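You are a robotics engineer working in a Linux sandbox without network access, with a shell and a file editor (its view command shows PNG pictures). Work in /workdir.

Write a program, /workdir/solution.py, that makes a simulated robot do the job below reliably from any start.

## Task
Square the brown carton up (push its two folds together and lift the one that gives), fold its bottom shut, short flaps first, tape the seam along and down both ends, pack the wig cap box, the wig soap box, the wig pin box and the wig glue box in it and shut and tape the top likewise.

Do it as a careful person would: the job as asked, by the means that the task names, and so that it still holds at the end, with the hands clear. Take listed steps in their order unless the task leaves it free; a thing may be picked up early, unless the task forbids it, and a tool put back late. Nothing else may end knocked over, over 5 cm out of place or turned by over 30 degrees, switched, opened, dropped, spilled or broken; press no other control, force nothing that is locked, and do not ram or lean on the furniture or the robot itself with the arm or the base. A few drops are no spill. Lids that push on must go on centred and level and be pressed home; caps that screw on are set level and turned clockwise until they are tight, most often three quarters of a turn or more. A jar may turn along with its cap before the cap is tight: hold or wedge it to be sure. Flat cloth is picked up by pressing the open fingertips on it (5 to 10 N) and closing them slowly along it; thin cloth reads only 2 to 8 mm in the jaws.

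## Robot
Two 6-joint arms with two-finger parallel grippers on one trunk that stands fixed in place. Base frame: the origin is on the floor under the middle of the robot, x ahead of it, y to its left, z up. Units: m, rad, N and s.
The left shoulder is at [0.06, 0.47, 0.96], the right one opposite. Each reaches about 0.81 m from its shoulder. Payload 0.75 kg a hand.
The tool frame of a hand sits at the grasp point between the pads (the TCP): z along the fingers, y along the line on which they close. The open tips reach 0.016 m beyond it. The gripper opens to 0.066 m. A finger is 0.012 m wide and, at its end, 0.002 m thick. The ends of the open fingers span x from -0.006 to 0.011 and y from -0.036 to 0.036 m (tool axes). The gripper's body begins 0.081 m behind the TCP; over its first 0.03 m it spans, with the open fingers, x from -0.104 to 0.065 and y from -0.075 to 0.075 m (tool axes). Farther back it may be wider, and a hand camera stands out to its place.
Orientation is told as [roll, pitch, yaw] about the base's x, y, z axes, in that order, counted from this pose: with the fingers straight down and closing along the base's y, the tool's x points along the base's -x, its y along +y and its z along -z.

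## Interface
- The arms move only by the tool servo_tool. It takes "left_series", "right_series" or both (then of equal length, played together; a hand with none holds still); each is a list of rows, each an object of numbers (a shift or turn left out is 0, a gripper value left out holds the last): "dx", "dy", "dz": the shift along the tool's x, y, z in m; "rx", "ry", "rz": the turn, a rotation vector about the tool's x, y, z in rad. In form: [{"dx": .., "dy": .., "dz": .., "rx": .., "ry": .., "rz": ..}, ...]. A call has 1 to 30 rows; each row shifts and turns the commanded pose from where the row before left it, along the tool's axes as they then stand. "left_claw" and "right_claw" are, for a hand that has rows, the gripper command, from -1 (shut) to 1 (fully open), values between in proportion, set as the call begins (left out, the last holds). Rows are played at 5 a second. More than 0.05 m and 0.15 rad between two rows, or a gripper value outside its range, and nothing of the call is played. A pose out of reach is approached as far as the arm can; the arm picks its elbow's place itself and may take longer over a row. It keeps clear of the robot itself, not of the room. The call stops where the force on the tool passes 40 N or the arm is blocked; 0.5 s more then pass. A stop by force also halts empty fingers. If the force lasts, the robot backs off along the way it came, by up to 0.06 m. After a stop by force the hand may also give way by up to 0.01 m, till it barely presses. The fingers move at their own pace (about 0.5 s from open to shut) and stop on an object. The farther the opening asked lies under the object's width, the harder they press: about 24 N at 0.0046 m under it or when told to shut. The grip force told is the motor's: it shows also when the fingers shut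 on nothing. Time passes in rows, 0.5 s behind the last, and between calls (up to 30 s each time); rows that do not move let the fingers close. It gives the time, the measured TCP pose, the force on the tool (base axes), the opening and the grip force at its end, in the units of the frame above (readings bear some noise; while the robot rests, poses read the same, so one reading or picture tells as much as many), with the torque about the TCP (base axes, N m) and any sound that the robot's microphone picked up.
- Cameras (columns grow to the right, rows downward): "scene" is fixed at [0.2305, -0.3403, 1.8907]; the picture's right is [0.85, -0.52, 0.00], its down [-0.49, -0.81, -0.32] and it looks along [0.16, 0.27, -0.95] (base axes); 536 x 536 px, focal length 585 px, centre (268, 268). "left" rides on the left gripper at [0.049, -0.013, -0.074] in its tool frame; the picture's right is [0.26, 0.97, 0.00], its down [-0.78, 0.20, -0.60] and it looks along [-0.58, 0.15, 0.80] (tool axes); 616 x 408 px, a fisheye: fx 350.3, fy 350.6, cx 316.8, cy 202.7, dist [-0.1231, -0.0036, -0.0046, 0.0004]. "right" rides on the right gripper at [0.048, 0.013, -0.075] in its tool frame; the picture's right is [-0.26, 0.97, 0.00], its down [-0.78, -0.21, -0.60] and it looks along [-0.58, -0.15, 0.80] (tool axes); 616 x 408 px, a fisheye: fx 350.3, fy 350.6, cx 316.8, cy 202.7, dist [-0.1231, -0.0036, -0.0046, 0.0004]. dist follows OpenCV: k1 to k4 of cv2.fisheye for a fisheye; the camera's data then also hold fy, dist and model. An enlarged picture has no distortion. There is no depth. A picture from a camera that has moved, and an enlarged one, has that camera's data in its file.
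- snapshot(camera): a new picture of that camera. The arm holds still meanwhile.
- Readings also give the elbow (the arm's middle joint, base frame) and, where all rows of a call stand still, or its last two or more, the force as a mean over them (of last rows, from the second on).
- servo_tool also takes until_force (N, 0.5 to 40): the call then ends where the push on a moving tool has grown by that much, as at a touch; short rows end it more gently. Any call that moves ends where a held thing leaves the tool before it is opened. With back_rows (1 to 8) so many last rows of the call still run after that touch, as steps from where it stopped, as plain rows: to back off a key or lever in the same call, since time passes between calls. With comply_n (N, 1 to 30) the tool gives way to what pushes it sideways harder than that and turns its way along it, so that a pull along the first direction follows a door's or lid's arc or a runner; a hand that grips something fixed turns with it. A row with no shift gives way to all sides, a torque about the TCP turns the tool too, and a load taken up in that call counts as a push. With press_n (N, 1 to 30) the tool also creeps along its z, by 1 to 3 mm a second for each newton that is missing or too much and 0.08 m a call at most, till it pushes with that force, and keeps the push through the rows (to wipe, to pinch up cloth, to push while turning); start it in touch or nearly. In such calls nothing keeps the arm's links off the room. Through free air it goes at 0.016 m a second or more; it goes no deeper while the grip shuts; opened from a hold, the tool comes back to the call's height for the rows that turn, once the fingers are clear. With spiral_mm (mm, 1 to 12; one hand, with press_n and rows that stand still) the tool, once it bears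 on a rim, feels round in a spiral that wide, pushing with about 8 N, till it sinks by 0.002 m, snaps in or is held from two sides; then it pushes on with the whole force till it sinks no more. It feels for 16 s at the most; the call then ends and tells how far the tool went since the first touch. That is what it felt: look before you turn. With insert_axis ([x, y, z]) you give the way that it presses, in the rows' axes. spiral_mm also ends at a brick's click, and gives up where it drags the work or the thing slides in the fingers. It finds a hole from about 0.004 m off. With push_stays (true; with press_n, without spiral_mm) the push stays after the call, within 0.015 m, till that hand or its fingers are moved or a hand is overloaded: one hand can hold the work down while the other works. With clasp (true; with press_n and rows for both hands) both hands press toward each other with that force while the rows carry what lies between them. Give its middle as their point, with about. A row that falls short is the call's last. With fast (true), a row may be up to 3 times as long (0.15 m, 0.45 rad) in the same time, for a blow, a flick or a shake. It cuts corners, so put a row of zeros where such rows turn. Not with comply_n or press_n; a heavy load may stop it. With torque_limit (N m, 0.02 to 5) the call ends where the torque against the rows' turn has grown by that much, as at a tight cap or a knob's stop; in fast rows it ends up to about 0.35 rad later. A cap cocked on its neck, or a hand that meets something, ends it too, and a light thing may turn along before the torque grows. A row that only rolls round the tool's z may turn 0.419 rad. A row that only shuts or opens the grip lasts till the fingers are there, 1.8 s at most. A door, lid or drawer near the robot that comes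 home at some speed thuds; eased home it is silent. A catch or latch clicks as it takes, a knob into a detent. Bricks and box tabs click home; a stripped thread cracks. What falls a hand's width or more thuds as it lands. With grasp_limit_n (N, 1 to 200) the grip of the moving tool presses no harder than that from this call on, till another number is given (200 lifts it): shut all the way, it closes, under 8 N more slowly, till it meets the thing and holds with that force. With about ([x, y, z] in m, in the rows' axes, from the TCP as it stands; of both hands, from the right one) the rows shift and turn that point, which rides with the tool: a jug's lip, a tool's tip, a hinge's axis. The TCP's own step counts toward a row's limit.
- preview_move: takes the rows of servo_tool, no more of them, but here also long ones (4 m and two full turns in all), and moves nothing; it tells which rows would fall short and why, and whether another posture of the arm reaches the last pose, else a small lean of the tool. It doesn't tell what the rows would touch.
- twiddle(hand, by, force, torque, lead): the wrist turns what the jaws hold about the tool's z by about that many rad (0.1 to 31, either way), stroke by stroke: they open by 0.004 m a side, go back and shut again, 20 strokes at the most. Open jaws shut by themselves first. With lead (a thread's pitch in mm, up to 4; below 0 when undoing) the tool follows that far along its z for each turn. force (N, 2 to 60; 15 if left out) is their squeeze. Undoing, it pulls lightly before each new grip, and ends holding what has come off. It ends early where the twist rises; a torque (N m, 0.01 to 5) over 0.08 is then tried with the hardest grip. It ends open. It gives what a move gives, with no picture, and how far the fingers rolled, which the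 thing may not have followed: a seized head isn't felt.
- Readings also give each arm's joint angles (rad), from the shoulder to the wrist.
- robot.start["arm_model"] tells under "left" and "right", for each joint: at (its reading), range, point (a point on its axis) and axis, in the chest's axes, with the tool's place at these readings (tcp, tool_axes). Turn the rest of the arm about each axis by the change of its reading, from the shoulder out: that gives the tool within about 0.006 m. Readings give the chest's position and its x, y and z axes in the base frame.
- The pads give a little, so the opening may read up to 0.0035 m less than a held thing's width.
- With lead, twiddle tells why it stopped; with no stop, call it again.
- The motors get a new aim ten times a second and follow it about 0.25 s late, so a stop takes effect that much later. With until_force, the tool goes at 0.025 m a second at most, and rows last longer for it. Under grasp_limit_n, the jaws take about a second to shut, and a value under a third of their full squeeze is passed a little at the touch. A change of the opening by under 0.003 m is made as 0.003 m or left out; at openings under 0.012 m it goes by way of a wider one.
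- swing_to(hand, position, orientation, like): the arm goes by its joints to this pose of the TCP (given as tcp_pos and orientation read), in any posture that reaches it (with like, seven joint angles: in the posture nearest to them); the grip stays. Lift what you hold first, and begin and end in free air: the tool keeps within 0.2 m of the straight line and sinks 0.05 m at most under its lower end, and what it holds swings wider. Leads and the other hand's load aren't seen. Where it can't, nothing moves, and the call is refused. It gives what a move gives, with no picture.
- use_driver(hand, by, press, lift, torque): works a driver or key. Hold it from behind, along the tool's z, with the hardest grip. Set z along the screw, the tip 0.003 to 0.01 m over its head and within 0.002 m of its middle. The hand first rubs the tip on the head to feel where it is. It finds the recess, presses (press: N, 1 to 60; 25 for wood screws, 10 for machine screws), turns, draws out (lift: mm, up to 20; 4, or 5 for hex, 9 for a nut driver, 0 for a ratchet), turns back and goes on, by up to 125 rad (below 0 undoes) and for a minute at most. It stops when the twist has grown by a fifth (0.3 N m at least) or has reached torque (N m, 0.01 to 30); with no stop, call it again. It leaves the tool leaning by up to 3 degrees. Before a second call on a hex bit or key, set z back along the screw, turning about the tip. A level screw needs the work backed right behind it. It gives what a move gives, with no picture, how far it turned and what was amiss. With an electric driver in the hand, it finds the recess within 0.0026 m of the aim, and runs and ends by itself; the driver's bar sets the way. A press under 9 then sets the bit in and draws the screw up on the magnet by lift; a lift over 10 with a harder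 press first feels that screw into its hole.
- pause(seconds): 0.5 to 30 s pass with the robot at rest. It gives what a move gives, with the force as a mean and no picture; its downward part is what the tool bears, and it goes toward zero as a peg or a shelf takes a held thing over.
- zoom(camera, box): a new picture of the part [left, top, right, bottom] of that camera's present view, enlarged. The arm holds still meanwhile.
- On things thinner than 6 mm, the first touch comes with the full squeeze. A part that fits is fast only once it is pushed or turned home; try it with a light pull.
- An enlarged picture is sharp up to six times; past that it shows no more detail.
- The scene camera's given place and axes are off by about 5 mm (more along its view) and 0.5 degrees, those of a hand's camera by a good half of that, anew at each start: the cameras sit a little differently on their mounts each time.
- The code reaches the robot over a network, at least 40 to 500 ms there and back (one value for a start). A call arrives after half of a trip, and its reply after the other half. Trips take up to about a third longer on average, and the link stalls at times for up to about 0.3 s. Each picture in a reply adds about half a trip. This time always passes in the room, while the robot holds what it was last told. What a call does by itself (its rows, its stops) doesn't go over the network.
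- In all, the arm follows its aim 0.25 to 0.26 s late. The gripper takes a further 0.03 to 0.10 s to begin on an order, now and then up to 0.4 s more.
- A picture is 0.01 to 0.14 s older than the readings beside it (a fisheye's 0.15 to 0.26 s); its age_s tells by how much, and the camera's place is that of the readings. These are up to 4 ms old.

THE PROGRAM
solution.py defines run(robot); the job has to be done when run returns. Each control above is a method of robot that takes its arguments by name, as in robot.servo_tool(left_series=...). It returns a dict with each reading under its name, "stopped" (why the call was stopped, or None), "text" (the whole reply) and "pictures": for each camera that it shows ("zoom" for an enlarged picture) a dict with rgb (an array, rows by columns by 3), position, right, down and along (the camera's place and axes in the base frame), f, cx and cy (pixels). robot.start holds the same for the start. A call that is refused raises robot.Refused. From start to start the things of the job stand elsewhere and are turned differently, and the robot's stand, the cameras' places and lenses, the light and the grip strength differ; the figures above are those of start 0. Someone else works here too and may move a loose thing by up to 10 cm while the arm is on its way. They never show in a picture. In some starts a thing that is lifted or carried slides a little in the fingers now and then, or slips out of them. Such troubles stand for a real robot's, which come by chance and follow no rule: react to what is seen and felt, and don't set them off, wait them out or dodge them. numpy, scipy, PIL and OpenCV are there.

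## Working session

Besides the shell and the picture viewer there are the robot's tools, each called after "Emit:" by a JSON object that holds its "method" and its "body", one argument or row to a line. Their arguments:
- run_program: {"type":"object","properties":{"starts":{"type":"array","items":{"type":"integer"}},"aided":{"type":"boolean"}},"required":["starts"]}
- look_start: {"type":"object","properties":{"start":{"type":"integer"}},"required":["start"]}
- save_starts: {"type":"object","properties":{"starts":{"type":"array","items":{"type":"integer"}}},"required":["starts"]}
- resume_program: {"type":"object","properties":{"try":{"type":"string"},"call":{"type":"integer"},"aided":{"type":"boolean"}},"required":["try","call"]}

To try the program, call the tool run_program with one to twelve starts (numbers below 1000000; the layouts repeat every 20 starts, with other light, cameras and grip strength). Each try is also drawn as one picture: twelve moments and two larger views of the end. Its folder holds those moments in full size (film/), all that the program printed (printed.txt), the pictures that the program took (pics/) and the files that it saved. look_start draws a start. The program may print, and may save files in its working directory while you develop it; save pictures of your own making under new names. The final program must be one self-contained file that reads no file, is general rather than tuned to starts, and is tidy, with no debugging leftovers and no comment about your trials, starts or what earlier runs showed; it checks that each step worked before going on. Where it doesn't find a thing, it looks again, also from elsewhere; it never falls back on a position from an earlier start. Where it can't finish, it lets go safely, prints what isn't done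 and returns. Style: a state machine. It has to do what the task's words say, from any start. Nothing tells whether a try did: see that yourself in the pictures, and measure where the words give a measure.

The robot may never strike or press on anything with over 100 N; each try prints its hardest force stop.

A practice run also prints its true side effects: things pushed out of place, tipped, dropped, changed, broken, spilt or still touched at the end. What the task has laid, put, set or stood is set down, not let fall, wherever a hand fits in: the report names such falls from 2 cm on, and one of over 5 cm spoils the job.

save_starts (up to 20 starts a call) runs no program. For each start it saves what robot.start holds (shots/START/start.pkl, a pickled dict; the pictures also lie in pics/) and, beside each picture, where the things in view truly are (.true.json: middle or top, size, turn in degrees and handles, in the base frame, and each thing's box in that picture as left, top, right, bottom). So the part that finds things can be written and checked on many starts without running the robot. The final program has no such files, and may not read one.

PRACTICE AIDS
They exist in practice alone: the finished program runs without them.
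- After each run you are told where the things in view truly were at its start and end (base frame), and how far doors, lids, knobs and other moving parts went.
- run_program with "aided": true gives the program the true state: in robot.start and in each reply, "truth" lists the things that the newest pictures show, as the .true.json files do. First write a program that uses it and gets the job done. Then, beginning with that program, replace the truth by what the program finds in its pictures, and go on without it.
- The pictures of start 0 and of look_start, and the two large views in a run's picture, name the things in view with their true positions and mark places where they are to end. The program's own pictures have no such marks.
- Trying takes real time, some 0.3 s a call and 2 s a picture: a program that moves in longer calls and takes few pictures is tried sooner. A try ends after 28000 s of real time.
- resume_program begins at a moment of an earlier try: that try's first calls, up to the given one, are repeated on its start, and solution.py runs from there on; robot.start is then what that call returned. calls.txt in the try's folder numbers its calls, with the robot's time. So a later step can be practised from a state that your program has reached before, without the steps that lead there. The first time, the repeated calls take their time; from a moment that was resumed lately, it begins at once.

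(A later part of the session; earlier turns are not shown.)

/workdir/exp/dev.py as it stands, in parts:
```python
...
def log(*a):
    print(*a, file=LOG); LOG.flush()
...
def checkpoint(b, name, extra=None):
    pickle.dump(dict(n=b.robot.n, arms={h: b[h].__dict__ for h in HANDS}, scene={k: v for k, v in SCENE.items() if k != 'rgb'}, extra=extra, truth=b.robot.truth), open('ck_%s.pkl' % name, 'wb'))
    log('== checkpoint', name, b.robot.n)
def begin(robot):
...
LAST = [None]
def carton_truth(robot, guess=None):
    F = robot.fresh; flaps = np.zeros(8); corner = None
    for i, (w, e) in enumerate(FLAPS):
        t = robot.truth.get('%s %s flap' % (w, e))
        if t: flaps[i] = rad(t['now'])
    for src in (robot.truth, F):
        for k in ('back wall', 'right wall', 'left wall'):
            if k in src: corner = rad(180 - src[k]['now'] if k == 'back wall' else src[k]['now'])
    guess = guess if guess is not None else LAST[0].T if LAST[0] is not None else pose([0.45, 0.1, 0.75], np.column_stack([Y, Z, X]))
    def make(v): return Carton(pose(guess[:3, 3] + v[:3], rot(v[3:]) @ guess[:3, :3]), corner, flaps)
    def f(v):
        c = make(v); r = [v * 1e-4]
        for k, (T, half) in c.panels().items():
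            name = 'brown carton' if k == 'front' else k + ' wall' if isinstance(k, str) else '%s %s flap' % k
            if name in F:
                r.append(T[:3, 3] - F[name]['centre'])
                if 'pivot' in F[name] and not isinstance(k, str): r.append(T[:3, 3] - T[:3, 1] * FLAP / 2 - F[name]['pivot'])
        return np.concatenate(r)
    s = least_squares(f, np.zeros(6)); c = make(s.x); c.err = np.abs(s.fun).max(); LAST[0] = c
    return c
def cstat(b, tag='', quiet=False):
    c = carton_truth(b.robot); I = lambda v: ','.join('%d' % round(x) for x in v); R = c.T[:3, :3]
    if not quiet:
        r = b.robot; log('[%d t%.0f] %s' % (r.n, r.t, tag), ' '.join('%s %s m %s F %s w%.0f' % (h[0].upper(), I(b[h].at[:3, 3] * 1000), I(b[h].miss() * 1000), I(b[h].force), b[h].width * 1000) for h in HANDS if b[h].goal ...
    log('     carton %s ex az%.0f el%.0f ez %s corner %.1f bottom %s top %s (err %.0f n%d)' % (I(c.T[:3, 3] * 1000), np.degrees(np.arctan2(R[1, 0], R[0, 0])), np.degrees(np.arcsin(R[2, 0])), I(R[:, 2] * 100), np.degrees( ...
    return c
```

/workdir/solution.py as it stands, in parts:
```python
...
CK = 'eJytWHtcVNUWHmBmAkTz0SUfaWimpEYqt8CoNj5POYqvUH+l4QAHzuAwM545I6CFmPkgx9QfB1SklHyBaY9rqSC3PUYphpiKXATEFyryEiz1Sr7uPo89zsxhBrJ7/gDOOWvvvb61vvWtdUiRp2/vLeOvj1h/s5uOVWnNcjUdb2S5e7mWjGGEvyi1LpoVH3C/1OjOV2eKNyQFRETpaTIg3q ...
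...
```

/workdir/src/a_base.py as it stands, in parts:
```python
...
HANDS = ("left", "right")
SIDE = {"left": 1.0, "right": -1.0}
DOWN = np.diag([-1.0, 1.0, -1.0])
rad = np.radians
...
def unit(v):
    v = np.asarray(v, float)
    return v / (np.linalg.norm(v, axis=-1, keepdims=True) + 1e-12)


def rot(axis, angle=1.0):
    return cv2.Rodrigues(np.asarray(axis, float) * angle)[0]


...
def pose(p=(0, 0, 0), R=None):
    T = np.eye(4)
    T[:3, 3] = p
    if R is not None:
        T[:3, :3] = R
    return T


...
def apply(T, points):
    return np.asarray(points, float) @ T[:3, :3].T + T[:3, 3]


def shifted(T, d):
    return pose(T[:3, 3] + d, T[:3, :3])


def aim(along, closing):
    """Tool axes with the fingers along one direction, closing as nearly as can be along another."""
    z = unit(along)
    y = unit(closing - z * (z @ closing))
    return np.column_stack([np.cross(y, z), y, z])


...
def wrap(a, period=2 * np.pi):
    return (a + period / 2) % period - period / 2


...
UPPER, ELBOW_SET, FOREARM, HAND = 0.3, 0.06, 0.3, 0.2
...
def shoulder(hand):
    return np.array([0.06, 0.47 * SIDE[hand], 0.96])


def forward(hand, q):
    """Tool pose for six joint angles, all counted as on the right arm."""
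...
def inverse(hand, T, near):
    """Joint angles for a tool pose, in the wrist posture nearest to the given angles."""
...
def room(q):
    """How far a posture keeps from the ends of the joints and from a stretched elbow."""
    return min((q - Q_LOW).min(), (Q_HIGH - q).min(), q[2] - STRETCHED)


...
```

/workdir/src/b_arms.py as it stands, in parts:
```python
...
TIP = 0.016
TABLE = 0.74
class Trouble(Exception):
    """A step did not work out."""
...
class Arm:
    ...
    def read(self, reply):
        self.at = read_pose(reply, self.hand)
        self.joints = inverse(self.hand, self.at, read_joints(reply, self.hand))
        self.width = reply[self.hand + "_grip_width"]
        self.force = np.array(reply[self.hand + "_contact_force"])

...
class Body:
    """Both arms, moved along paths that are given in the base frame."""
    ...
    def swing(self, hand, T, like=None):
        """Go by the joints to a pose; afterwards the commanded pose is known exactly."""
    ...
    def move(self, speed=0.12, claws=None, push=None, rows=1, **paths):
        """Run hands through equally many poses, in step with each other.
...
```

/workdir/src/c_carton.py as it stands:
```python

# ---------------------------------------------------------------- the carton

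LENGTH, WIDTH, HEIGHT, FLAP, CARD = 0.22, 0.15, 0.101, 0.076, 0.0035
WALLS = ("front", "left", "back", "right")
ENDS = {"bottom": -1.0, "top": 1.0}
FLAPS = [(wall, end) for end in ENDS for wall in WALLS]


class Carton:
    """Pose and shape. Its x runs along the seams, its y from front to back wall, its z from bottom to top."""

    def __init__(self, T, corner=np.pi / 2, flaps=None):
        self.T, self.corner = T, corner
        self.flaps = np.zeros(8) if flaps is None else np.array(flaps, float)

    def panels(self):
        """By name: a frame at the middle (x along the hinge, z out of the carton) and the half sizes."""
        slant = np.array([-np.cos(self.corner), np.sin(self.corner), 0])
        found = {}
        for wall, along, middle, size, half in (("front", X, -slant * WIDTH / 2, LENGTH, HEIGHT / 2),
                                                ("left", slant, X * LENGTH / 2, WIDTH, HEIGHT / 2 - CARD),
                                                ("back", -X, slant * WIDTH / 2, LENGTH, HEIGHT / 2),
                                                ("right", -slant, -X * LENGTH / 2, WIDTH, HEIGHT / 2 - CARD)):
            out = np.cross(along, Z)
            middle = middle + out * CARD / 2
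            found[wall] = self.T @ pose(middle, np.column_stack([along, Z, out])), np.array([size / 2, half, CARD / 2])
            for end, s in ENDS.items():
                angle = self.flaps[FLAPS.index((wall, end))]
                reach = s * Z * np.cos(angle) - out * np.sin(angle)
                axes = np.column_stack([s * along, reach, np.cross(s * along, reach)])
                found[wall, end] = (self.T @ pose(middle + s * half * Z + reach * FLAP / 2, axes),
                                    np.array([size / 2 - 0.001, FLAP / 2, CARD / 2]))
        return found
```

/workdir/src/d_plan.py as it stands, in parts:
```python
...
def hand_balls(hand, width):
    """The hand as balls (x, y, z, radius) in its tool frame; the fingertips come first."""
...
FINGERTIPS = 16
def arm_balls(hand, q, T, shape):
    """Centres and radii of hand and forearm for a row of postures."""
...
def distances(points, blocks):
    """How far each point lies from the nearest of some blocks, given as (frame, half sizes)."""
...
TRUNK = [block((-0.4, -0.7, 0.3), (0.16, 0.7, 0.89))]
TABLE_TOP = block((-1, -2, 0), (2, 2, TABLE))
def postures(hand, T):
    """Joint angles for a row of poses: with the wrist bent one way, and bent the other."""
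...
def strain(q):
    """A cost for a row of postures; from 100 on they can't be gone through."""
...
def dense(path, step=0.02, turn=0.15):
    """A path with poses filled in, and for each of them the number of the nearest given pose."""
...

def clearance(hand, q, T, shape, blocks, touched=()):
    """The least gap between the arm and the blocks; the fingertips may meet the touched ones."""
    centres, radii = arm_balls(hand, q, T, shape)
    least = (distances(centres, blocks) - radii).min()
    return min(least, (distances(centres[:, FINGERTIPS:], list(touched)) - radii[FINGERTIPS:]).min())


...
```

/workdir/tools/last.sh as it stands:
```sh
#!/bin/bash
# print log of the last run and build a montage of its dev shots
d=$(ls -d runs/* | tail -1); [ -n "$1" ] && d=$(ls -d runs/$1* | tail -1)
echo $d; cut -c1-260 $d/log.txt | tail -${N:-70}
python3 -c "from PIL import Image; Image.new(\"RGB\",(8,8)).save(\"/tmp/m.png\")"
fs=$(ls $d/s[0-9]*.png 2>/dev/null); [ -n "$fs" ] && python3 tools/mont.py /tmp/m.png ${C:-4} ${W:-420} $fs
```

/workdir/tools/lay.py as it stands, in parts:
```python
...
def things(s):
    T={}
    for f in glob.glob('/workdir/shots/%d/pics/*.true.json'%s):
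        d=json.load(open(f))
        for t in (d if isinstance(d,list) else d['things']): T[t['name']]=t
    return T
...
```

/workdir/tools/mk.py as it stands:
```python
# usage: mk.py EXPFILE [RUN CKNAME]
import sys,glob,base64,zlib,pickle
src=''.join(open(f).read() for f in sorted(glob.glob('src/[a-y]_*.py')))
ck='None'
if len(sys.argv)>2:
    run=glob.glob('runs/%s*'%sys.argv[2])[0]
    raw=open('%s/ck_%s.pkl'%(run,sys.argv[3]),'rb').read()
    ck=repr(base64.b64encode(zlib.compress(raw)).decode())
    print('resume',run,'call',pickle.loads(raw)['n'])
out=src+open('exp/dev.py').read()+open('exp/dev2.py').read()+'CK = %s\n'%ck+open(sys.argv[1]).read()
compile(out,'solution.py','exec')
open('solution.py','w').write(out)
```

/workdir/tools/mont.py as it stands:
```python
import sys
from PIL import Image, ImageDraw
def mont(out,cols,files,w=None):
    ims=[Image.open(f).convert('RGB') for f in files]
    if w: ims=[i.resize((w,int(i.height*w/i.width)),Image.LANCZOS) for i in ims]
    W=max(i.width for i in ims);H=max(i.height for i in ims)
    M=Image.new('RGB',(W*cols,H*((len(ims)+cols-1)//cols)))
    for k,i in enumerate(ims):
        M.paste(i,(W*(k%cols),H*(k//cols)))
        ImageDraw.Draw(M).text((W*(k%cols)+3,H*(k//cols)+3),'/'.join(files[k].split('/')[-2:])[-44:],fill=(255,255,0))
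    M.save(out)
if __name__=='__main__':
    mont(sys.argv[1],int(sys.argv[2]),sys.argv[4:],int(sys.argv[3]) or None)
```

```bash
cd /workdir; python3 - <<'EOF'
s=open('src/c_carton.py').read()
s='''# ---------------------------------------------------------------- the carton

LENGTH, WIDTH, HEIGHT, FLAP, CARD = 0.22, 0.15, 0.101, 0.076, 0.0035
WALLS = ("front", "left", "back", "right")
ENDS = {"lower": -1.0, "upper": 1.0}
FLAPS = [(wall, end) for end in ENDS for wall in WALLS]


class Carton:
    """Pose and shape. Its x runs along the seams to the left, its y from front to back wall, its z along the tube."""

    def __init__(self, T, corner=np.pi / 2, flaps=(0,) * 8):
        self.T, self.corner, self.flaps = T, corner, np.array(flaps, float)

    def at(self, T):
        return Carton(T, self.corner, self.flaps)

    def folded(self, walls, angle):
        """The same carton with the upper flaps of some walls at another angle."""
        flaps = self.flaps.copy()
        flaps[[FLAPS.index((wall, "upper")) for wall in walls]] = angle
        return Carton(self.T, self.corner, flaps)

    def flipped(self):
        """The same carton, told with its two ends swapped."""
        return Carton(self.T @ np.diag([1.0, -1, -1, 1]), np.pi - self.corner, self.flaps[[6, 5, 4, 7, 2, 1, 0, 3]])

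    def panels(self):
        """By name: a frame at the middle (x along the hinge, z out of the carton) and the half sizes."""
        slant = np.array([-np.cos(self.corner), np.sin(self.corner), 0])
        found = {}
        for wall, along, middle, size, half in (("front", X, -slant * WIDTH / 2, LENGTH, HEIGHT / 2),
                                                ("left", slant, X * LENGTH / 2, WIDTH, HEIGHT / 2 - CARD),
                                                ("back", -X, slant * WIDTH / 2, LENGTH, HEIGHT / 2),
                                                ("right", -slant, -X * LENGTH / 2, WIDTH, HEIGHT / 2 - CARD)):
            out = np.array([along[1], -along[0], 0])
            middle = middle + out * CARD / 2
            found[wall] = self.T @ pose(middle, np.array([along, Z, out]).T), np.array([size / 2, half, CARD / 2])
            for end, s in ENDS.items():
                angle = self.flaps[FLAPS.index((wall, end))]
                reach = s * Z * np.cos(angle) - out * np.sin(angle)
                axes = np.array([s * along, reach, out * np.cos(angle) + s * Z * np.sin(angle)]).T
                found[wall, end] = (self.T @ pose(middle + s * half * Z + reach * FLAP / 2, axes),
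                                    np.array([size / 2 - 0.001, FLAP / 2, CARD / 2]))
        return found

    def blocks(self, but=()):
        return [panel for name, panel in self.panels().items() if name not in but]

    def corners(self):
        signs = np.array([(i, j, k) for i in (-1, 1) for j in (-1, 1) for k in (-1, 1)])
        return np.concatenate([apply(T, signs * half) for T, half in self.blocks()])

    def on_table(self, R, place, lift=0.0):
        """The same carton turned to these axes, its middle over a place and its lowest edge on the table."""
        low = self.at(pose(R=R)).corners()[:, 2].min()
        return self.at(pose([place[0], place[1], TABLE + lift - low], R))

    def on_flap(self, wall, r, off=0.0):
        """A point on the outside of an upper flap, this far from the middle of its hinge."""
        return apply(self.panels()[wall, "upper"][0], [0, r - FLAP / 2, CARD / 2 + off])


'''
open('src/c_carton.py','w').write(s)

s=open('src/d_plan.py').read()
s=s[:s.index("def clearance(")]
s+='''def arm_blocks(hand, q, width):
    """An arm as blocks, for the other one to keep clear of."""
    T = forward(hand, q)
    parts = [((0, 0, 17), (11, 500 * width + 10, 18)), ((0, 0, 62), (26, 500 * width + 26, 27)), ((0, 0, 102), (21, 76, 13)),
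             ((45, -13 * SIDE[hand], 100), (22, 16, 20)), ((-68, 0, 139), (38, 26, 22)), ((0, 0, 180), (32, 32, 68))]
    blocks = [(T @ pose(np.array(at) * [0.001, 0.001, -0.001] + TIP * Z), np.array(half) / 1000) for at, half in parts]
    fore = rot(Z, q[0]) @ rot(Y, q[1] + q[2])
    return blocks + [(pose(T[:3, 3] - HAND * T[:3, 2] - fore[:, 2] * FOREARM / 2, fore), np.array([0.035, 0.035, 0.18]))]


def gaps(hand, q, T, shape, blocks, skip=0):
    """The least gap between the arm and the blocks in each of some postures."""
    centres, radii = arm_balls(hand, q, T, shape)
    return (distances(centres[:, skip:], blocks) - radii[skip:]).min(1)


def tight(room_left, ample):
    return 8 * max(0, 1 - room_left / ample) ** 2


class Way:
    """A path for one hand, with the joint angles that go with it and its cost."""

    def __init__(self, hand, key, path, q, cost):
        self.hand, self.key, self.path, self.q, self.cost = hand, key, path, q, cost
        self.gap = self.graze = np.inf


def choose(hand, options, shape, fixed, scenes=None, near=None, ample=0.02):
    """The best of some paths, given as (key, cost, poses).

    scenes gives, for a key, two lists of blocks for each pose: those to keep clear of, and those that the fingertips work on.
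    """
    ways = []
    for key, cost, path in options:
        for q in postures(hand, np.array(path)):
            away = 0 if near is None else 0.2 * np.abs(q[0] - near)[3:].sum()
            ways.append(Way(hand, key, path, q, cost + strain(q) + away))
    ways.sort(key=lambda way: way.cost)
    best = None
    for way in ways:
        if best is not None and way.cost >= best.cost:
            break
        T, bare = np.array(way.path), way.cost
        way.gap = min(gaps(hand, way.q, T, shape, fixed).min(), gaps(hand, way.q, T, shape, [TABLE_TOP], 2 * FINGERTIPS).min())
        way.cost = bare + tight(way.gap, ample)
        for i, (avoided, touched) in list(enumerate(scenes(way.key) if scenes else []))[::-1]:
            if best is not None and way.cost >= best.cost:
                break
            way.gap = min(way.gap, gaps(hand, way.q[i:i + 1], T[i:i + 1], shape, avoided)[0])
            way.graze = min(way.graze, gaps(hand, way.q[i:i + 1], T[i:i + 1], shape, touched, FINGERTIPS)[0])
            way.cost = bare + tight(way.gap, ample) + tight(way.graze + 0.004, 0.012) / 2
        if best is None or way.cost < best.cost:
            best = way
    return best


def detours(hand, start, goal, shape, blocks):
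    """Ways from one posture to another: straight away, a swing by the joints, and straight in; the best first."""
    def straight(q, rise, inward):
        T = forward(hand, q)
        back = unit((shoulder(hand) - T[:3, 3]) * [1, 1, 0])
        poses, postures_on_it = dense([T, shifted(T, rise * Z + inward * back)])[0], [q]
        for P in poses[1:]:
            postures_on_it.append(inverse(hand, P, postures_on_it[-1]))
        Q = np.array(postures_on_it)
        if rise + inward == 0:
            return 0, q
        clear = gaps(hand, Q, poses, shape, blocks)
        stuck = min(room(p) for p in Q[1:]) < 0.02 or np.abs(np.diff(Q, axis=0)).max() > 0.4
        return 0.6 + 4 * (rise + inward) + 100 * stuck + 3 * tight(clear[1:].min() + 0.002, min(max(clear[0], 0.004), 0.02)), Q[-1]

    def swung(*through):
        cost = 0
        for a, b in zip(through, through[1:]):
            Q = np.linspace(a, b, int(np.abs(b - a).max() / 0.08) + 2)
            T = np.array([forward(hand, q) for q in Q])
            chord = np.linspace(T[0, :3, 3], T[-1, :3, 3], len(T))
            strays = np.linalg.norm(T[:, :3, 3] - chord, axis=1).max() > 0.18 or T[:, 2, 3].min() < chord[:, 2].min() - 0.04
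            cost += 0.5 + 50 * strays + 3 * tight(gaps(hand, Q, T, shape, blocks).min(), 0.045)
        return cost

    steps = ((0, 0), (0.04, 0), (0.08, 0.03), (0.14, 0.08), (0.2, 0.12), (0.03, 0.08), (0.08, 0.16), (0.3, 0.15))
    outs, ins = ([straight(q, *step) for step in steps] for q in (start, goal))
    found = []
    for cost, a, b in sorted(((c + d, a, b) for c, a in outs for d, b in ins), key=lambda way: way[0]):
        if found and cost + 0.5 > min(way[0] for way in found) + 0.5:
            break
        found.append((cost + swung(a, b), [a, b]))
        if found[-1][0] > cost + 2:
            middle = np.r_[0.6 * (a[0] + b[0]) / 2, -0.5, 1.7, (a[3:] + b[3:]) / 2]
            found.append((cost + swung(a, middle, b), [a, middle, b]))
    return sorted(found, key=lambda way: way[0])


'''
open('src/d_plan.py','w').write(s)
EOF
cat > src/m_hands.py <<'EOF'
# ---------------------------------------------------------------- the work place

def tip_pose(tip, R, edge=0.0):
    """The tool pose that puts the middle of the fingertips, or an edge of them, at a point."""
    return pose(tip - R @ [edge, 0, TIP], R)


def other(hand):
    return HANDS[hand == "left"]


class Bench:
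    """The robot with what it knows of the things round it."""

    def __init__(self, robot):
        self.robot, self.body = robot, Body(robot)
        self.things, self.carton = {}, None
        self.loads = {hand: np.zeros((0, 4)) for hand in HANDS}

    def shape(self, hand, width=None):
        return np.r_[hand_balls(hand, self.body[hand].width if width is None else width), self.loads[hand]]

    def fixed(self, but=()):
        return TRUNK + [thing for name, thing in self.things.items() if name not in but]

    def arm(self, hand):
        return arm_blocks(hand, self.body[hand].joints, self.body[hand].width)

    def travel(self, hand, q, width=None):
        """Bring a hand to a posture, round all that is known to be in the way."""
        arm = self.body[hand]
        blocks = self.fixed() + [TABLE_TOP] + self.arm(other(hand)) + (self.carton.blocks() if self.carton else [])
        shape = self.shape(hand, max(arm.width, width or 0))
        start = arm.joints if arm.q is None else arm.q
        for cost, through in detours(hand, start, q, shape, blocks)[:3]:
            self.note("travel", hand, round(cost, 1), len(through))
            if cost > 60:
                break
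            try:
                if through[0] is not start:
                    self.body.move(0.2, **{hand: forward(hand, through[0])})
                for posture in through[1:]:
                    self.body.swing(hand, forward(hand, posture), posture)
            except self.robot.Refused:
                self.note("refused")
                start = arm.q
                continue
            claws = {} if width is None else {hand: width}
            if through[-1] is not q or claws:
                self.body.move(0.15, claws, **{hand: forward(hand, q)})
            return
        raise Trouble("the %s hand finds no free way" % hand)

    def enter(self, way, width=None):
        self.note(way.hand, way.key, "cost %.1f gap %.0f graze %.0f" % (way.cost, way.gap * 1000, way.graze * 1000), way.q[0].round(2), way.q[-1].round(2))
        if way.cost > 100:
            raise Trouble("the %s hand can't get at its work" % way.hand)
        self.travel(way.hand, way.q[0], width)

    def park(self, hand):
        """Take a hand out of the way of the work."""
        q = np.array([-0.15 * SIDE[hand] * -1, -0.55, 1.9, 0, 1.3, 0])
        self.travel(hand, q)

    def note(self, *words):
        pass


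EOF
cat > src/p_flaps.py <<'EOF'
# ---------------------------------------------------------------- turning the carton up and folding its flaps

SEAM = rad(40)


def standing(heading):
    return rot(Z, heading)


class Folder(Bench):

    def turn_up(self, place):
        """Pinch the upper one of the near flaps and swing the lying carton under it."""
        k = self.carton
        hinge = np.array([0, (WIDTH + CARD) / 2, -HEIGHT / 2])
        turn = wrap(SEAM - np.arctan2(k.T[1, 0], k.T[0, 0]))

        def rolled(angle, lift=0.015):
            share = min(angle / rad(90), 1)
            return k.on_table(rot(Z, turn * share) @ k.T[:3, :3] @ rot(X, angle), k.T[:2, 3] + share * (place - k.T[:2, 3]), lift)

        def grip(T, bend, slant, flip, along, depth=0.026, aside=0.0, back=0.0):
            R = rot(X, bend) @ rot(Y, -slant) @ aim(Z, flip * Y)
            return T @ tip_pose(hinge + along * X + rot(X, bend) @ [0, aside, depth - FLAP] - back * R[:, 2], R)

        def path(pitch, *hold):
            open_at = k.T @ pose(rot(X, pitch) @ [0, 0, FLAP] - FLAP * Z)
            return ([grip(open_at, pitch, *hold, 0.03, 0.016, back) for back in (0.06, 0)] + [grip(k.T, pitch, *hold)]
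                    + [grip(c.T, 0, *hold) for c in tracks[pitch]] + [grip(down.T, 0, *hold, back=back) for back in (0, 0.06)])

        down = rolled(rad(90), -0.004)
        tracks = {pitch: [rolled(a) for a in np.linspace(pitch + rad(5), rad(95), 10)] for pitch in rad([10, 20, 30, 38])}
        keys = [(pitch, slant, flip, along) for pitch in tracks for slant in rad([-45, -30, -15, 0, 15, 30, 45])
                for flip in (1, -1) for along in (-0.04, 0, 0.04)]
        options = [(key, ((key[0] - rad(15)) / rad(12)) ** 2 + (key[1] / rad(45)) ** 2 + (key[3] / 0.05) ** 2, path(*key)) for key in keys]
        scene = [(k.blocks(but=[("back", "lower")]), [])] * 2
        way = min((choose(hand, options, hand_balls(hand, 0.05), self.fixed(), lambda key: scene, self.body[hand].joints, 0.015)
                   for hand in HANDS), key=lambda way: way.cost)
        hand = way.hand
        self.park(other(hand))
        self.enter(way, 0.06)
        self.body.move(0.06, **{hand: way.path[1]})
        self.body.move(0.03, {hand: 0.0}, rows=4, **{hand: way.path[2]})
        self.note("pinched", self.body[hand].width)
        self.body.move(0.12, **{hand: way.path[3:-2]})
        self.body.move(0.05, **{hand: way.path[-2]})
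        self.body.grip(**{hand: 0.03})
        self.body.move(0.08, **{hand: way.path[-1]})
        self.carton = rolled(rad(90), 0).flipped()

    def pair(self, walls, stages, variants, shared):
        """Plan both hands pushing two facing flaps; stages are (flap angle, reach from the hinge, stand-off)."""
        states = [self.carton.folded(walls.values(), angle) for angle, _, _ in stages]
        best = None
        for cost, offset in shared:
            ways = {}
            for hand in ("right", "left"):
                wall = walls[hand]
                tips = [k.on_flap(wall, r, off) + k.T[:3, :3] @ offset for k, (_, r, off) in zip(states, stages)]
                options = [(key, price, [tip_pose(tip, self.carton.T[:3, :3] @ R) for tip, R in zip(tips, axes)])
                           for key, price, axes in variants[hand]]
                mate = [arm_blocks("right", q, 0) for q in ways["right"].q] if ways else [[]] * len(states)
                mine = [(wall, "upper"), wall]
                near = [(w, "upper") for w in WALLS if k_flat(states[-1], w)]
                scene = [(k.blocks(but=mine + near) + blocks, [k.panels()[name] for name in mine]) for k, blocks in zip(states, mate)]
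                ways[hand] = choose(hand, options, hand_balls(hand, 0), self.fixed(), lambda key: scene, self.body[hand].joints)
            total = cost + sum(way.cost for way in ways.values())
            if best is None or total < best[0]:
                best = total, ways
        return best[1]

    def fold_short(self):
        """Push both short flaps far past level and keep them there, so that they spring back to about level."""
        angles = rad([-5, -5, 0, 20, 40, 60, 80, 100, 120, 135, 152])
        stages = [(a, np.interp(a, rad([90, 130]), [0.055, 0.042]), 0.002) for a in angles]
        stages[:2] = [(angles[0], 0.115, 0.03), (angles[0], 0.055, 0.025)]
        leans = np.interp(angles, rad([0, 90, 130, 160]), rad([35, 20, 8, 0]))
        variants = {hand: [((tilt, flip), 0, [rot(X, rad(tilt)) @ aim(-Z * np.cos(a) - SIDE[hand] * X * np.sin(a), flip * X) for a in leans])
                           for tilt in (-30, -20, -10, 0, 10, 20, 30) for flip in (1, -1)] for hand in HANDS}
        ways = self.pair({"left": "left", "right": "right"}, stages, variants, [((s / 0.04) ** 2, s * Y) for s in (-0.04, -0.02, 0, 0.02, 0.04)])
        for way in ways.values():
            self.enter(way, 0.0)
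        self.body.move(0.1, **{hand: way.path[1:3] for hand, way in ways.items()})
        self.body.move(0.07, **{hand: way.path[3:] for hand, way in ways.items()})
        self.check("short pushed")
        self.robot.pause(seconds=8)
        self.body.move(0.1, **{hand: way.path[:3:-1] + [shifted(way.path[4], 0.05 * Z + 0.03 * SIDE[hand] * self.carton.T[:3, 0])] for hand, way in ways.items()})
        self.carton = self.carton.folded(("left", "right"), rad(92))

    def fold_long(self):
        """Push both long flaps down flat; let go, they stand like a low roof."""
        angles = rad([-10, -10, 0, 15, 30, 45, 60, 75, 90])
        stages = [(a, 0.056, 0.002) for a in angles]
        stages[:2] = [(angles[0], 0.12, 0.03), (angles[0], 0.056, 0.025)]
        stages[-1] = (angles[-1], 0.056, -0.004)
        variants = {hand: [((out, along, spin), (along / 60) ** 2,
                            [rot(X, -SIDE[hand] * rad(out + extra)) @ rot(Y, rad(along)) @ DOWN @ rot(Z, rad(spin))
                             for extra in np.interp(angles, rad([0, 90]), [15, 0])])
                           for out in (0, 12, 24, 36) for along in (-40, -20, 0, 20, 40) for spin in (0, 90, 180, 270)] for hand in HANDS}
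        ways = self.pair({"left": "back", "right": "front"}, stages, variants, [((s / 0.04) ** 2, s * X) for s in (-0.04, 0)])
        for way in ways.values():
            self.enter(way, 0.0)
        self.body.move(0.1, **{hand: way.path[1:3] for hand, way in ways.items()})
        self.body.move(0.06, **{hand: way.path[3:] for hand, way in ways.items()})
        self.check("long pushed")
        self.robot.pause(seconds=5)
        self.body.move(0.1, **{hand: way.path[:3:-1] + [shifted(way.path[4], 0.04 * Z + 0.03 * SIDE[hand] * self.carton.T[:3, 1])] for hand, way in ways.items()})
        self.carton = self.carton.folded(("front", "back"), rad(52))


def k_flat(k, wall):
    return wall in ("front", "back") and k.flaps[FLAPS.index((wall, "upper"))] > 1 or wall in ("left", "right") and k.flaps[4] > 1


EOF
python3 - <<'EOF'
s=open('/workdir/exp/dev.py').read()
s=s.replace("""    for i, (w, e) in enumerate(FLAPS):
        t = robot.truth.get('%s %s flap' % (w, e))""","""    SIM = dict(lower='bottom', upper='top')
    for i, (w, e) in enumerate(FLAPS):
        t = robot.truth.get('%s %s flap' % (w, SIM[e]))""").replace("'%s %s flap' % k\n","'%s %s flap' % (k[0], SIM[k[1]])\n")
open('/workdir/exp/dev.py','w').write(s)
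EOF
cat > exp/dev2.py <<'EOF'
def statics(robot):
    out = {}
    for k, t in robot.truth.items():
        if k.startswith('wig') or 'tray' in k or k == 'red tape gun':
            if abs(t['centre'][2] - 0.76) < 0.03: out[k] = (pose(t['centre'], rot(Z, rad(t['yaw']))), np.array(t['size']) / 2)
    return out
def dev(cls):
    class Dev(cls):
        def __init__(self, robot):
            b, extra = begin(robot)
            cls.__init__(self, b.robot) if CK is None else None
            self.robot, self.body = b.robot, b
            if isinstance(extra, dict):
                state = dict(extra); LAST[0] = Carton(state.pop('LAST'))
                if state.get('carton') is not None: state['carton'] = Carton(*state['carton'])
                self.__dict__.update(state)
            else:
                self.things, self.carton, self.loads = statics(b.robot), None, {hand: np.zeros((0, 4)) for hand in HANDS}
                if extra is not None: LAST[0] = Carton(extra[-1] if isinstance(extra, tuple) else extra)
        def note(self, *w): log('   ', *w)
        def check(self, tag): return cstat(self.body, tag)
        def true_carton(self, tag='', snap=True):
            if snap: self.robot.snapshot(camera='scene')
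            if LAST[0] is not None and self.carton is not None:
                cands = [self.carton.T @ np.diag(d) for d in ([1., 1, 1, 1], [1., -1, -1, 1], [-1., -1, 1, 1], [-1., 1, -1, 1])]
                fits = [carton_truth(self.robot, T) for T in cands]; LAST[0] = min(fits, key=lambda c: c.err)
            k = cstat(self.body, tag)
            if k.T[2, 2] < -0.7: k = k.flipped()
            if k.T[:3, 0] @ [0.6, 0.8, 0] < 0: k = Carton(k.T @ np.diag([-1., -1, 1, 1]), k.corner, k.flaps[[2, 3, 0, 1, 6, 7, 4, 5]])
            self.carton = k
            return k
        def save(self, name):
            state = {k: v for k, v in self.__dict__.items() if k not in ('robot', 'body')}
            if self.carton is not None: state['carton'] = (self.carton.T, self.carton.corner, self.carton.flaps)
            checkpoint(self.body, name, dict(state, LAST=LAST[0].T if LAST[0] is not None else pose()))
        def shot(self, name='s', size=0.25):
            shot(self.body, name, self.carton.T[:3, 3] + 0.04 * Z, size); self.robot.snapshot(camera='scene')
    return Dev
EOF
cat > exp/c1.py <<'EOF'
def run(robot):
    j = dev(Folder)(robot)
    j.true_carton(); j.turn_up(np.array([0.385, 0.11])); j.true_carton('legs'); j.shot(); j.save('legs')
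    j.fold_short(); j.true_carton('short'); j.shot(); j.save('short')
    j.fold_long(); j.true_carton('long'); j.shot(); j.save('long')
EOF
python3 tools/mk.py exp/c1.py 027 square
```

```text
resume runs/027_start9 call 37
```

Emit:
{"method": "resume_program", "body": {
  "try": "027_start9",
  "call": 37,
  "aided": true
}}

```text
start 9: the program crashed; ended at 139 s after 35 calls; force stops 0; side effects: carton right bottom is still touched; carton front bottom is still touched; carton back bottom is still touched; picture: runs/044_start9/film.png
truly, at the start (base frame, m): brown carton middle [0.4, 0.165, 0.742], turned -90.0 degrees; wig cap box middle [0.278, -0.202, 0.761], turned -97.0 degrees; brown carton inside top [0.355, 0.165, 0.818], turned -90.0 degrees; wig soap box middle [0.364, -0.209, 0.76], turned -95.0 degrees; wig pin box middle [0.446, -0.216, 0.758], turned -94.0 degrees; wig glue box middle [0.517, -0.222, 0.759], turned -92.0 degrees; brown carton left bottom flap middle [0.315, 0.2, 0.748], turned to 0.0 degrees (shut 90.0, open 0.0); brown carton front bottom flap middle [0.311, 0.165, 0.742], turned to 0.0 degrees (shut 90.0, open 0.0); brown carton left wall middle [0.4, 0.2, 0.748], turned to 2.0 degrees (shut 90.0, open 0.0); brown carton back bottom flap middle [0.311, 0.015, 0.751], turned to 0.0 degrees (shut 90.0, open 0.0); order tray middle [0.398, -0.212, 0.745], turned -95.0 degrees; brown carton back wall middle [0.4, 0.015, 0.751], turned to 178.0 degrees (shut 90.0, open 0.0); brown carton left top flap middle [0.485, 0.2, 0.748], turned to 0.0 degrees (shut 90.0, open 0.0); brown carton front top flap middle [0.489, 0.165, 0.742], turned to 0.0 degrees (shut 90.0, open 0.0); brown carton back top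 flap middle [0.489, 0.015, 0.751], turned to 0.0 degrees (shut 90.0, open 0.0); red tape gun middle [0.401, 0.418, 0.773], turned -4.0 degrees
truly, at the end (base frame, m): brown carton middle [0.539, 0.076, 0.866], turned -134.0 degrees; wig cap box middle [0.278, -0.203, 0.761], turned -97.0 degrees; brown carton inside top [0.594, 0.023, 0.911], turned -134.0 degrees; wig soap box middle [0.363, -0.21, 0.76], turned -96.0 degrees; wig pin box middle [0.445, -0.217, 0.758], turned -94.0 degrees; wig glue box middle [0.517, -0.223, 0.759], turned -92.0 degrees; brown carton back bottom flap middle [0.458, -0.05, 0.954], turned to 11.4 degrees (shut 90.0, open 0.0); brown carton right bottom flap middle [0.416, -0.064, 0.95], turned to -12.0 degrees (shut 90.0, open 0.0); brown carton back wall middle [0.464, -0.056, 0.866], turned to 167.3 degrees (shut 90.0, open 0.0); brown carton right wall middle [0.424, -0.069, 0.866], turned to 12.7 degrees (shut 90.0, open 0.0); brown carton front bottom flap middle [0.542, 0.072, 0.954], turned to 9.4 degrees (shut 90.0, open 0.0); brown carton left bottom flap middle [0.583, 0.087, 0.951], turned to -7.9 degrees (shut 90.0, open 0.0); brown carton back top flap middle [0.466, -0.057, 0.778], turned to -1.8 degrees (shut 90.0, open 0.0); brown carton right top flap middle [0.425, -0.069, 0.781], turned to 0.0 degrees (shut 90.0, open 0.0); brown carton left wall middle [0.579, 0.089, 0.866], turned to 12.7 degrees (shut 90.0, open 0.0); brown carton front top flap middle [0.535, 0.079, 0.778], turned to -8.4 degrees (shut 90.0, open 0.0)
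truly, parts that move: brown carton left bottom flap turns from 90 (shut) to 0 (open) degrees: 0 at the start, -7.9 to 0 on the way, -7.9 at the end; brown carton front bottom flap turns from 90 (shut) to 0 (open) degrees: 0 at the start, 0 to 9.5 on the way, 9.4 at the end; brown carton left wall turns from 90 (shut) to 0 (open) degrees: 2 at the start, 2 to 92.3 on the way, 12.7 at the end; brown carton back bottom flap turns from 90 (shut) to 0 (open) degrees: 0 at the start, -24.4 to 11.4 on the way, 11.4 at the end; brown carton back wall turns from 90 (shut) to 0 (open) degrees: 178 at the start, 87.7 to 178 on the way, 167.3 at the end; brown carton left top flap turns from 90 (shut) to 0 (open) degrees: 0 at the start, 0 to 0 on the way, 0 at the end; brown carton front top flap turns from 90 (shut) to 0 (open) degrees: 0 at the start, -8.4 to 11.1 on the way, -8.4 at the end; brown carton back top flap turns from 90 (shut) to 0 (open) degrees: 0 at the start, -1.8 to 1.7 on the way, -1.8 at the end
Traceback (most recent call last):
  File "solution.py", line 893, in run
    j.fold_long(); j.true_carton('long'); j.shot(); j.save('long')
    ~~~~~~~~~~~^^
  File "solution.py", line 729, in fold_long
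    self.body.move(0.1, **{hand: way.path[:3:-1] + [shifted(way.path[4], 0.04 * Z + 0.03 * SIDE[hand] * self.carton.T[:3, 1])] for hand, way in ways.items()})
    ~~~~~~~~~~~~~~^^^^^^^^^^^^^^^^^^^^^^^^^^^^^^^^^^^^^^^^^^^^^^^^^^^^^^^^^^^^^^^^^^^^^^^^^^^^^^^^^^^^^^^^^^^^^^^^^^^^^^^^^^^^^^^^^^^^^^^^^^^^^^^^^^^^^^^^^^^^
  File "solution.py", line 277, in move
    self.play(commands, claws or {})
    ~~~~~~~~~^^^^^^^^^^^^^^^^^^^^^^^
  File "solution.py", line 241, in play
    if self.take(self.robot.servo_tool(**call))["stopped"]:
                 ~~~~~~~~~~~~~~~~~~~~~^^^^^^^^
  File "solution.py", line 758, in g
    r = f(**kw); self.n += 1; self.see(r)
Refused: row 1 steps farther than a row can; nothing moved
```

```bash
cd /workdir; N=60 C=3 W=500 tools/last.sh
```

```text
runs/044_start9
[38 t74]  L 400,237,852 m 1,0,1 F 8,-5,-8 w0 R 400,-108,938 m 0,1,-2 F 15,11,-4 w0
     carton 398,77,819 ex az86 el0 ez 100,-7,0 corner 92.3 bottom 0,0,0,0 top 0,0,0,0 (err 1 n9)
    travel left 1.5 2
    right (np.float64(0.6632251157578453), np.float64(-0.5235987755982988), -1, -0.04) cost 6.7 gap 16 graze inf [ 1.46  0.34  1.91 -1.44  0.73  0.78] [ 1.04  0.4   1.21 -0.2   1.04  0.4 ]
    travel right 1.5 2
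    pinched 0.0032
[49 t95] legs L 340,512,1135 m 0,1,5 F 4,1,-1 w0 R 373,1,1029 m -1,0,0 F 12,20,3 w30
     carton 410,76,886 ex az47 el-0 ez 31,-28,-91 corner 84.0 bottom 0,0,-6,0 top 2,0,0,0 (err 1 n11)
== checkpoint legs 51
    right (0, 1) cost 6.0 gap 9 graze 5 [ 1.37  0.22  1.46 -0.7   1.17  2.16] [ 1.13  0.87  0.7  -0.42  1.66  1.84]
    travel right 2.0 2
    left (-10, 1) cost 3.9 gap 12 graze -1 [-0.23  0.34  1.32 -0.84  1.38  0.83] [-0.64  0.36  1.66 -0.19  0.53  0.24]
    travel left 0.5 2
[58 t110] short pushed L 484,127,926 m -1,-2,1 F -13,9,2 w0 R 369,-7,930 m 1,1,1 F -14,-31,-4 w0
     carton 489,-1,866 ex az48 el0 ez 0,0,-100 corner 83.7 bottom 0,0,-7,0 top 0,0,2,0 (err 1 n11)
[61 t121] short L 479,171,1049 m 0,0,3 F -9,3,-7 w0 R 327,-6,1051 m 0,1,0 F 8,22,4 w0
     carton 490,-1,866 ex az48 el-0 ez 0,0,-100 corner 83.6 bottom 0,0,-7,0 top 0,0,2,0 (err 1 n10)
== checkpoint short 63
    right (24, -40, 180) cost 1.4 gap 26 graze 5 [0.35 0.55 1.11 0.91 1.16 2.67] [0.63 0.47 1.57 0.86 0.61 2.5 ]
    travel right 1.0 3
    left (24, 20, 90) cost 0.4 gap 30 graze 15 [-0.78  0.09  1.7  -0.5   0.72  0.35] [-0.77  0.69  1.06 -0.4   1.    0.19]
    travel left 0.5 2
[70 t133] long pushed L 460,-1,958 m 7,2,30 F -16,19,13 w0 R 477,-65,939 m 8,-4,13 F 8,0,17 w0
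     carton 501,10,866 ex az46 el0 ez 1,-1,-100 corner 13.2 bottom 10,-8,11,-12 top -8,0,-2,0 (err 1 n11)
```

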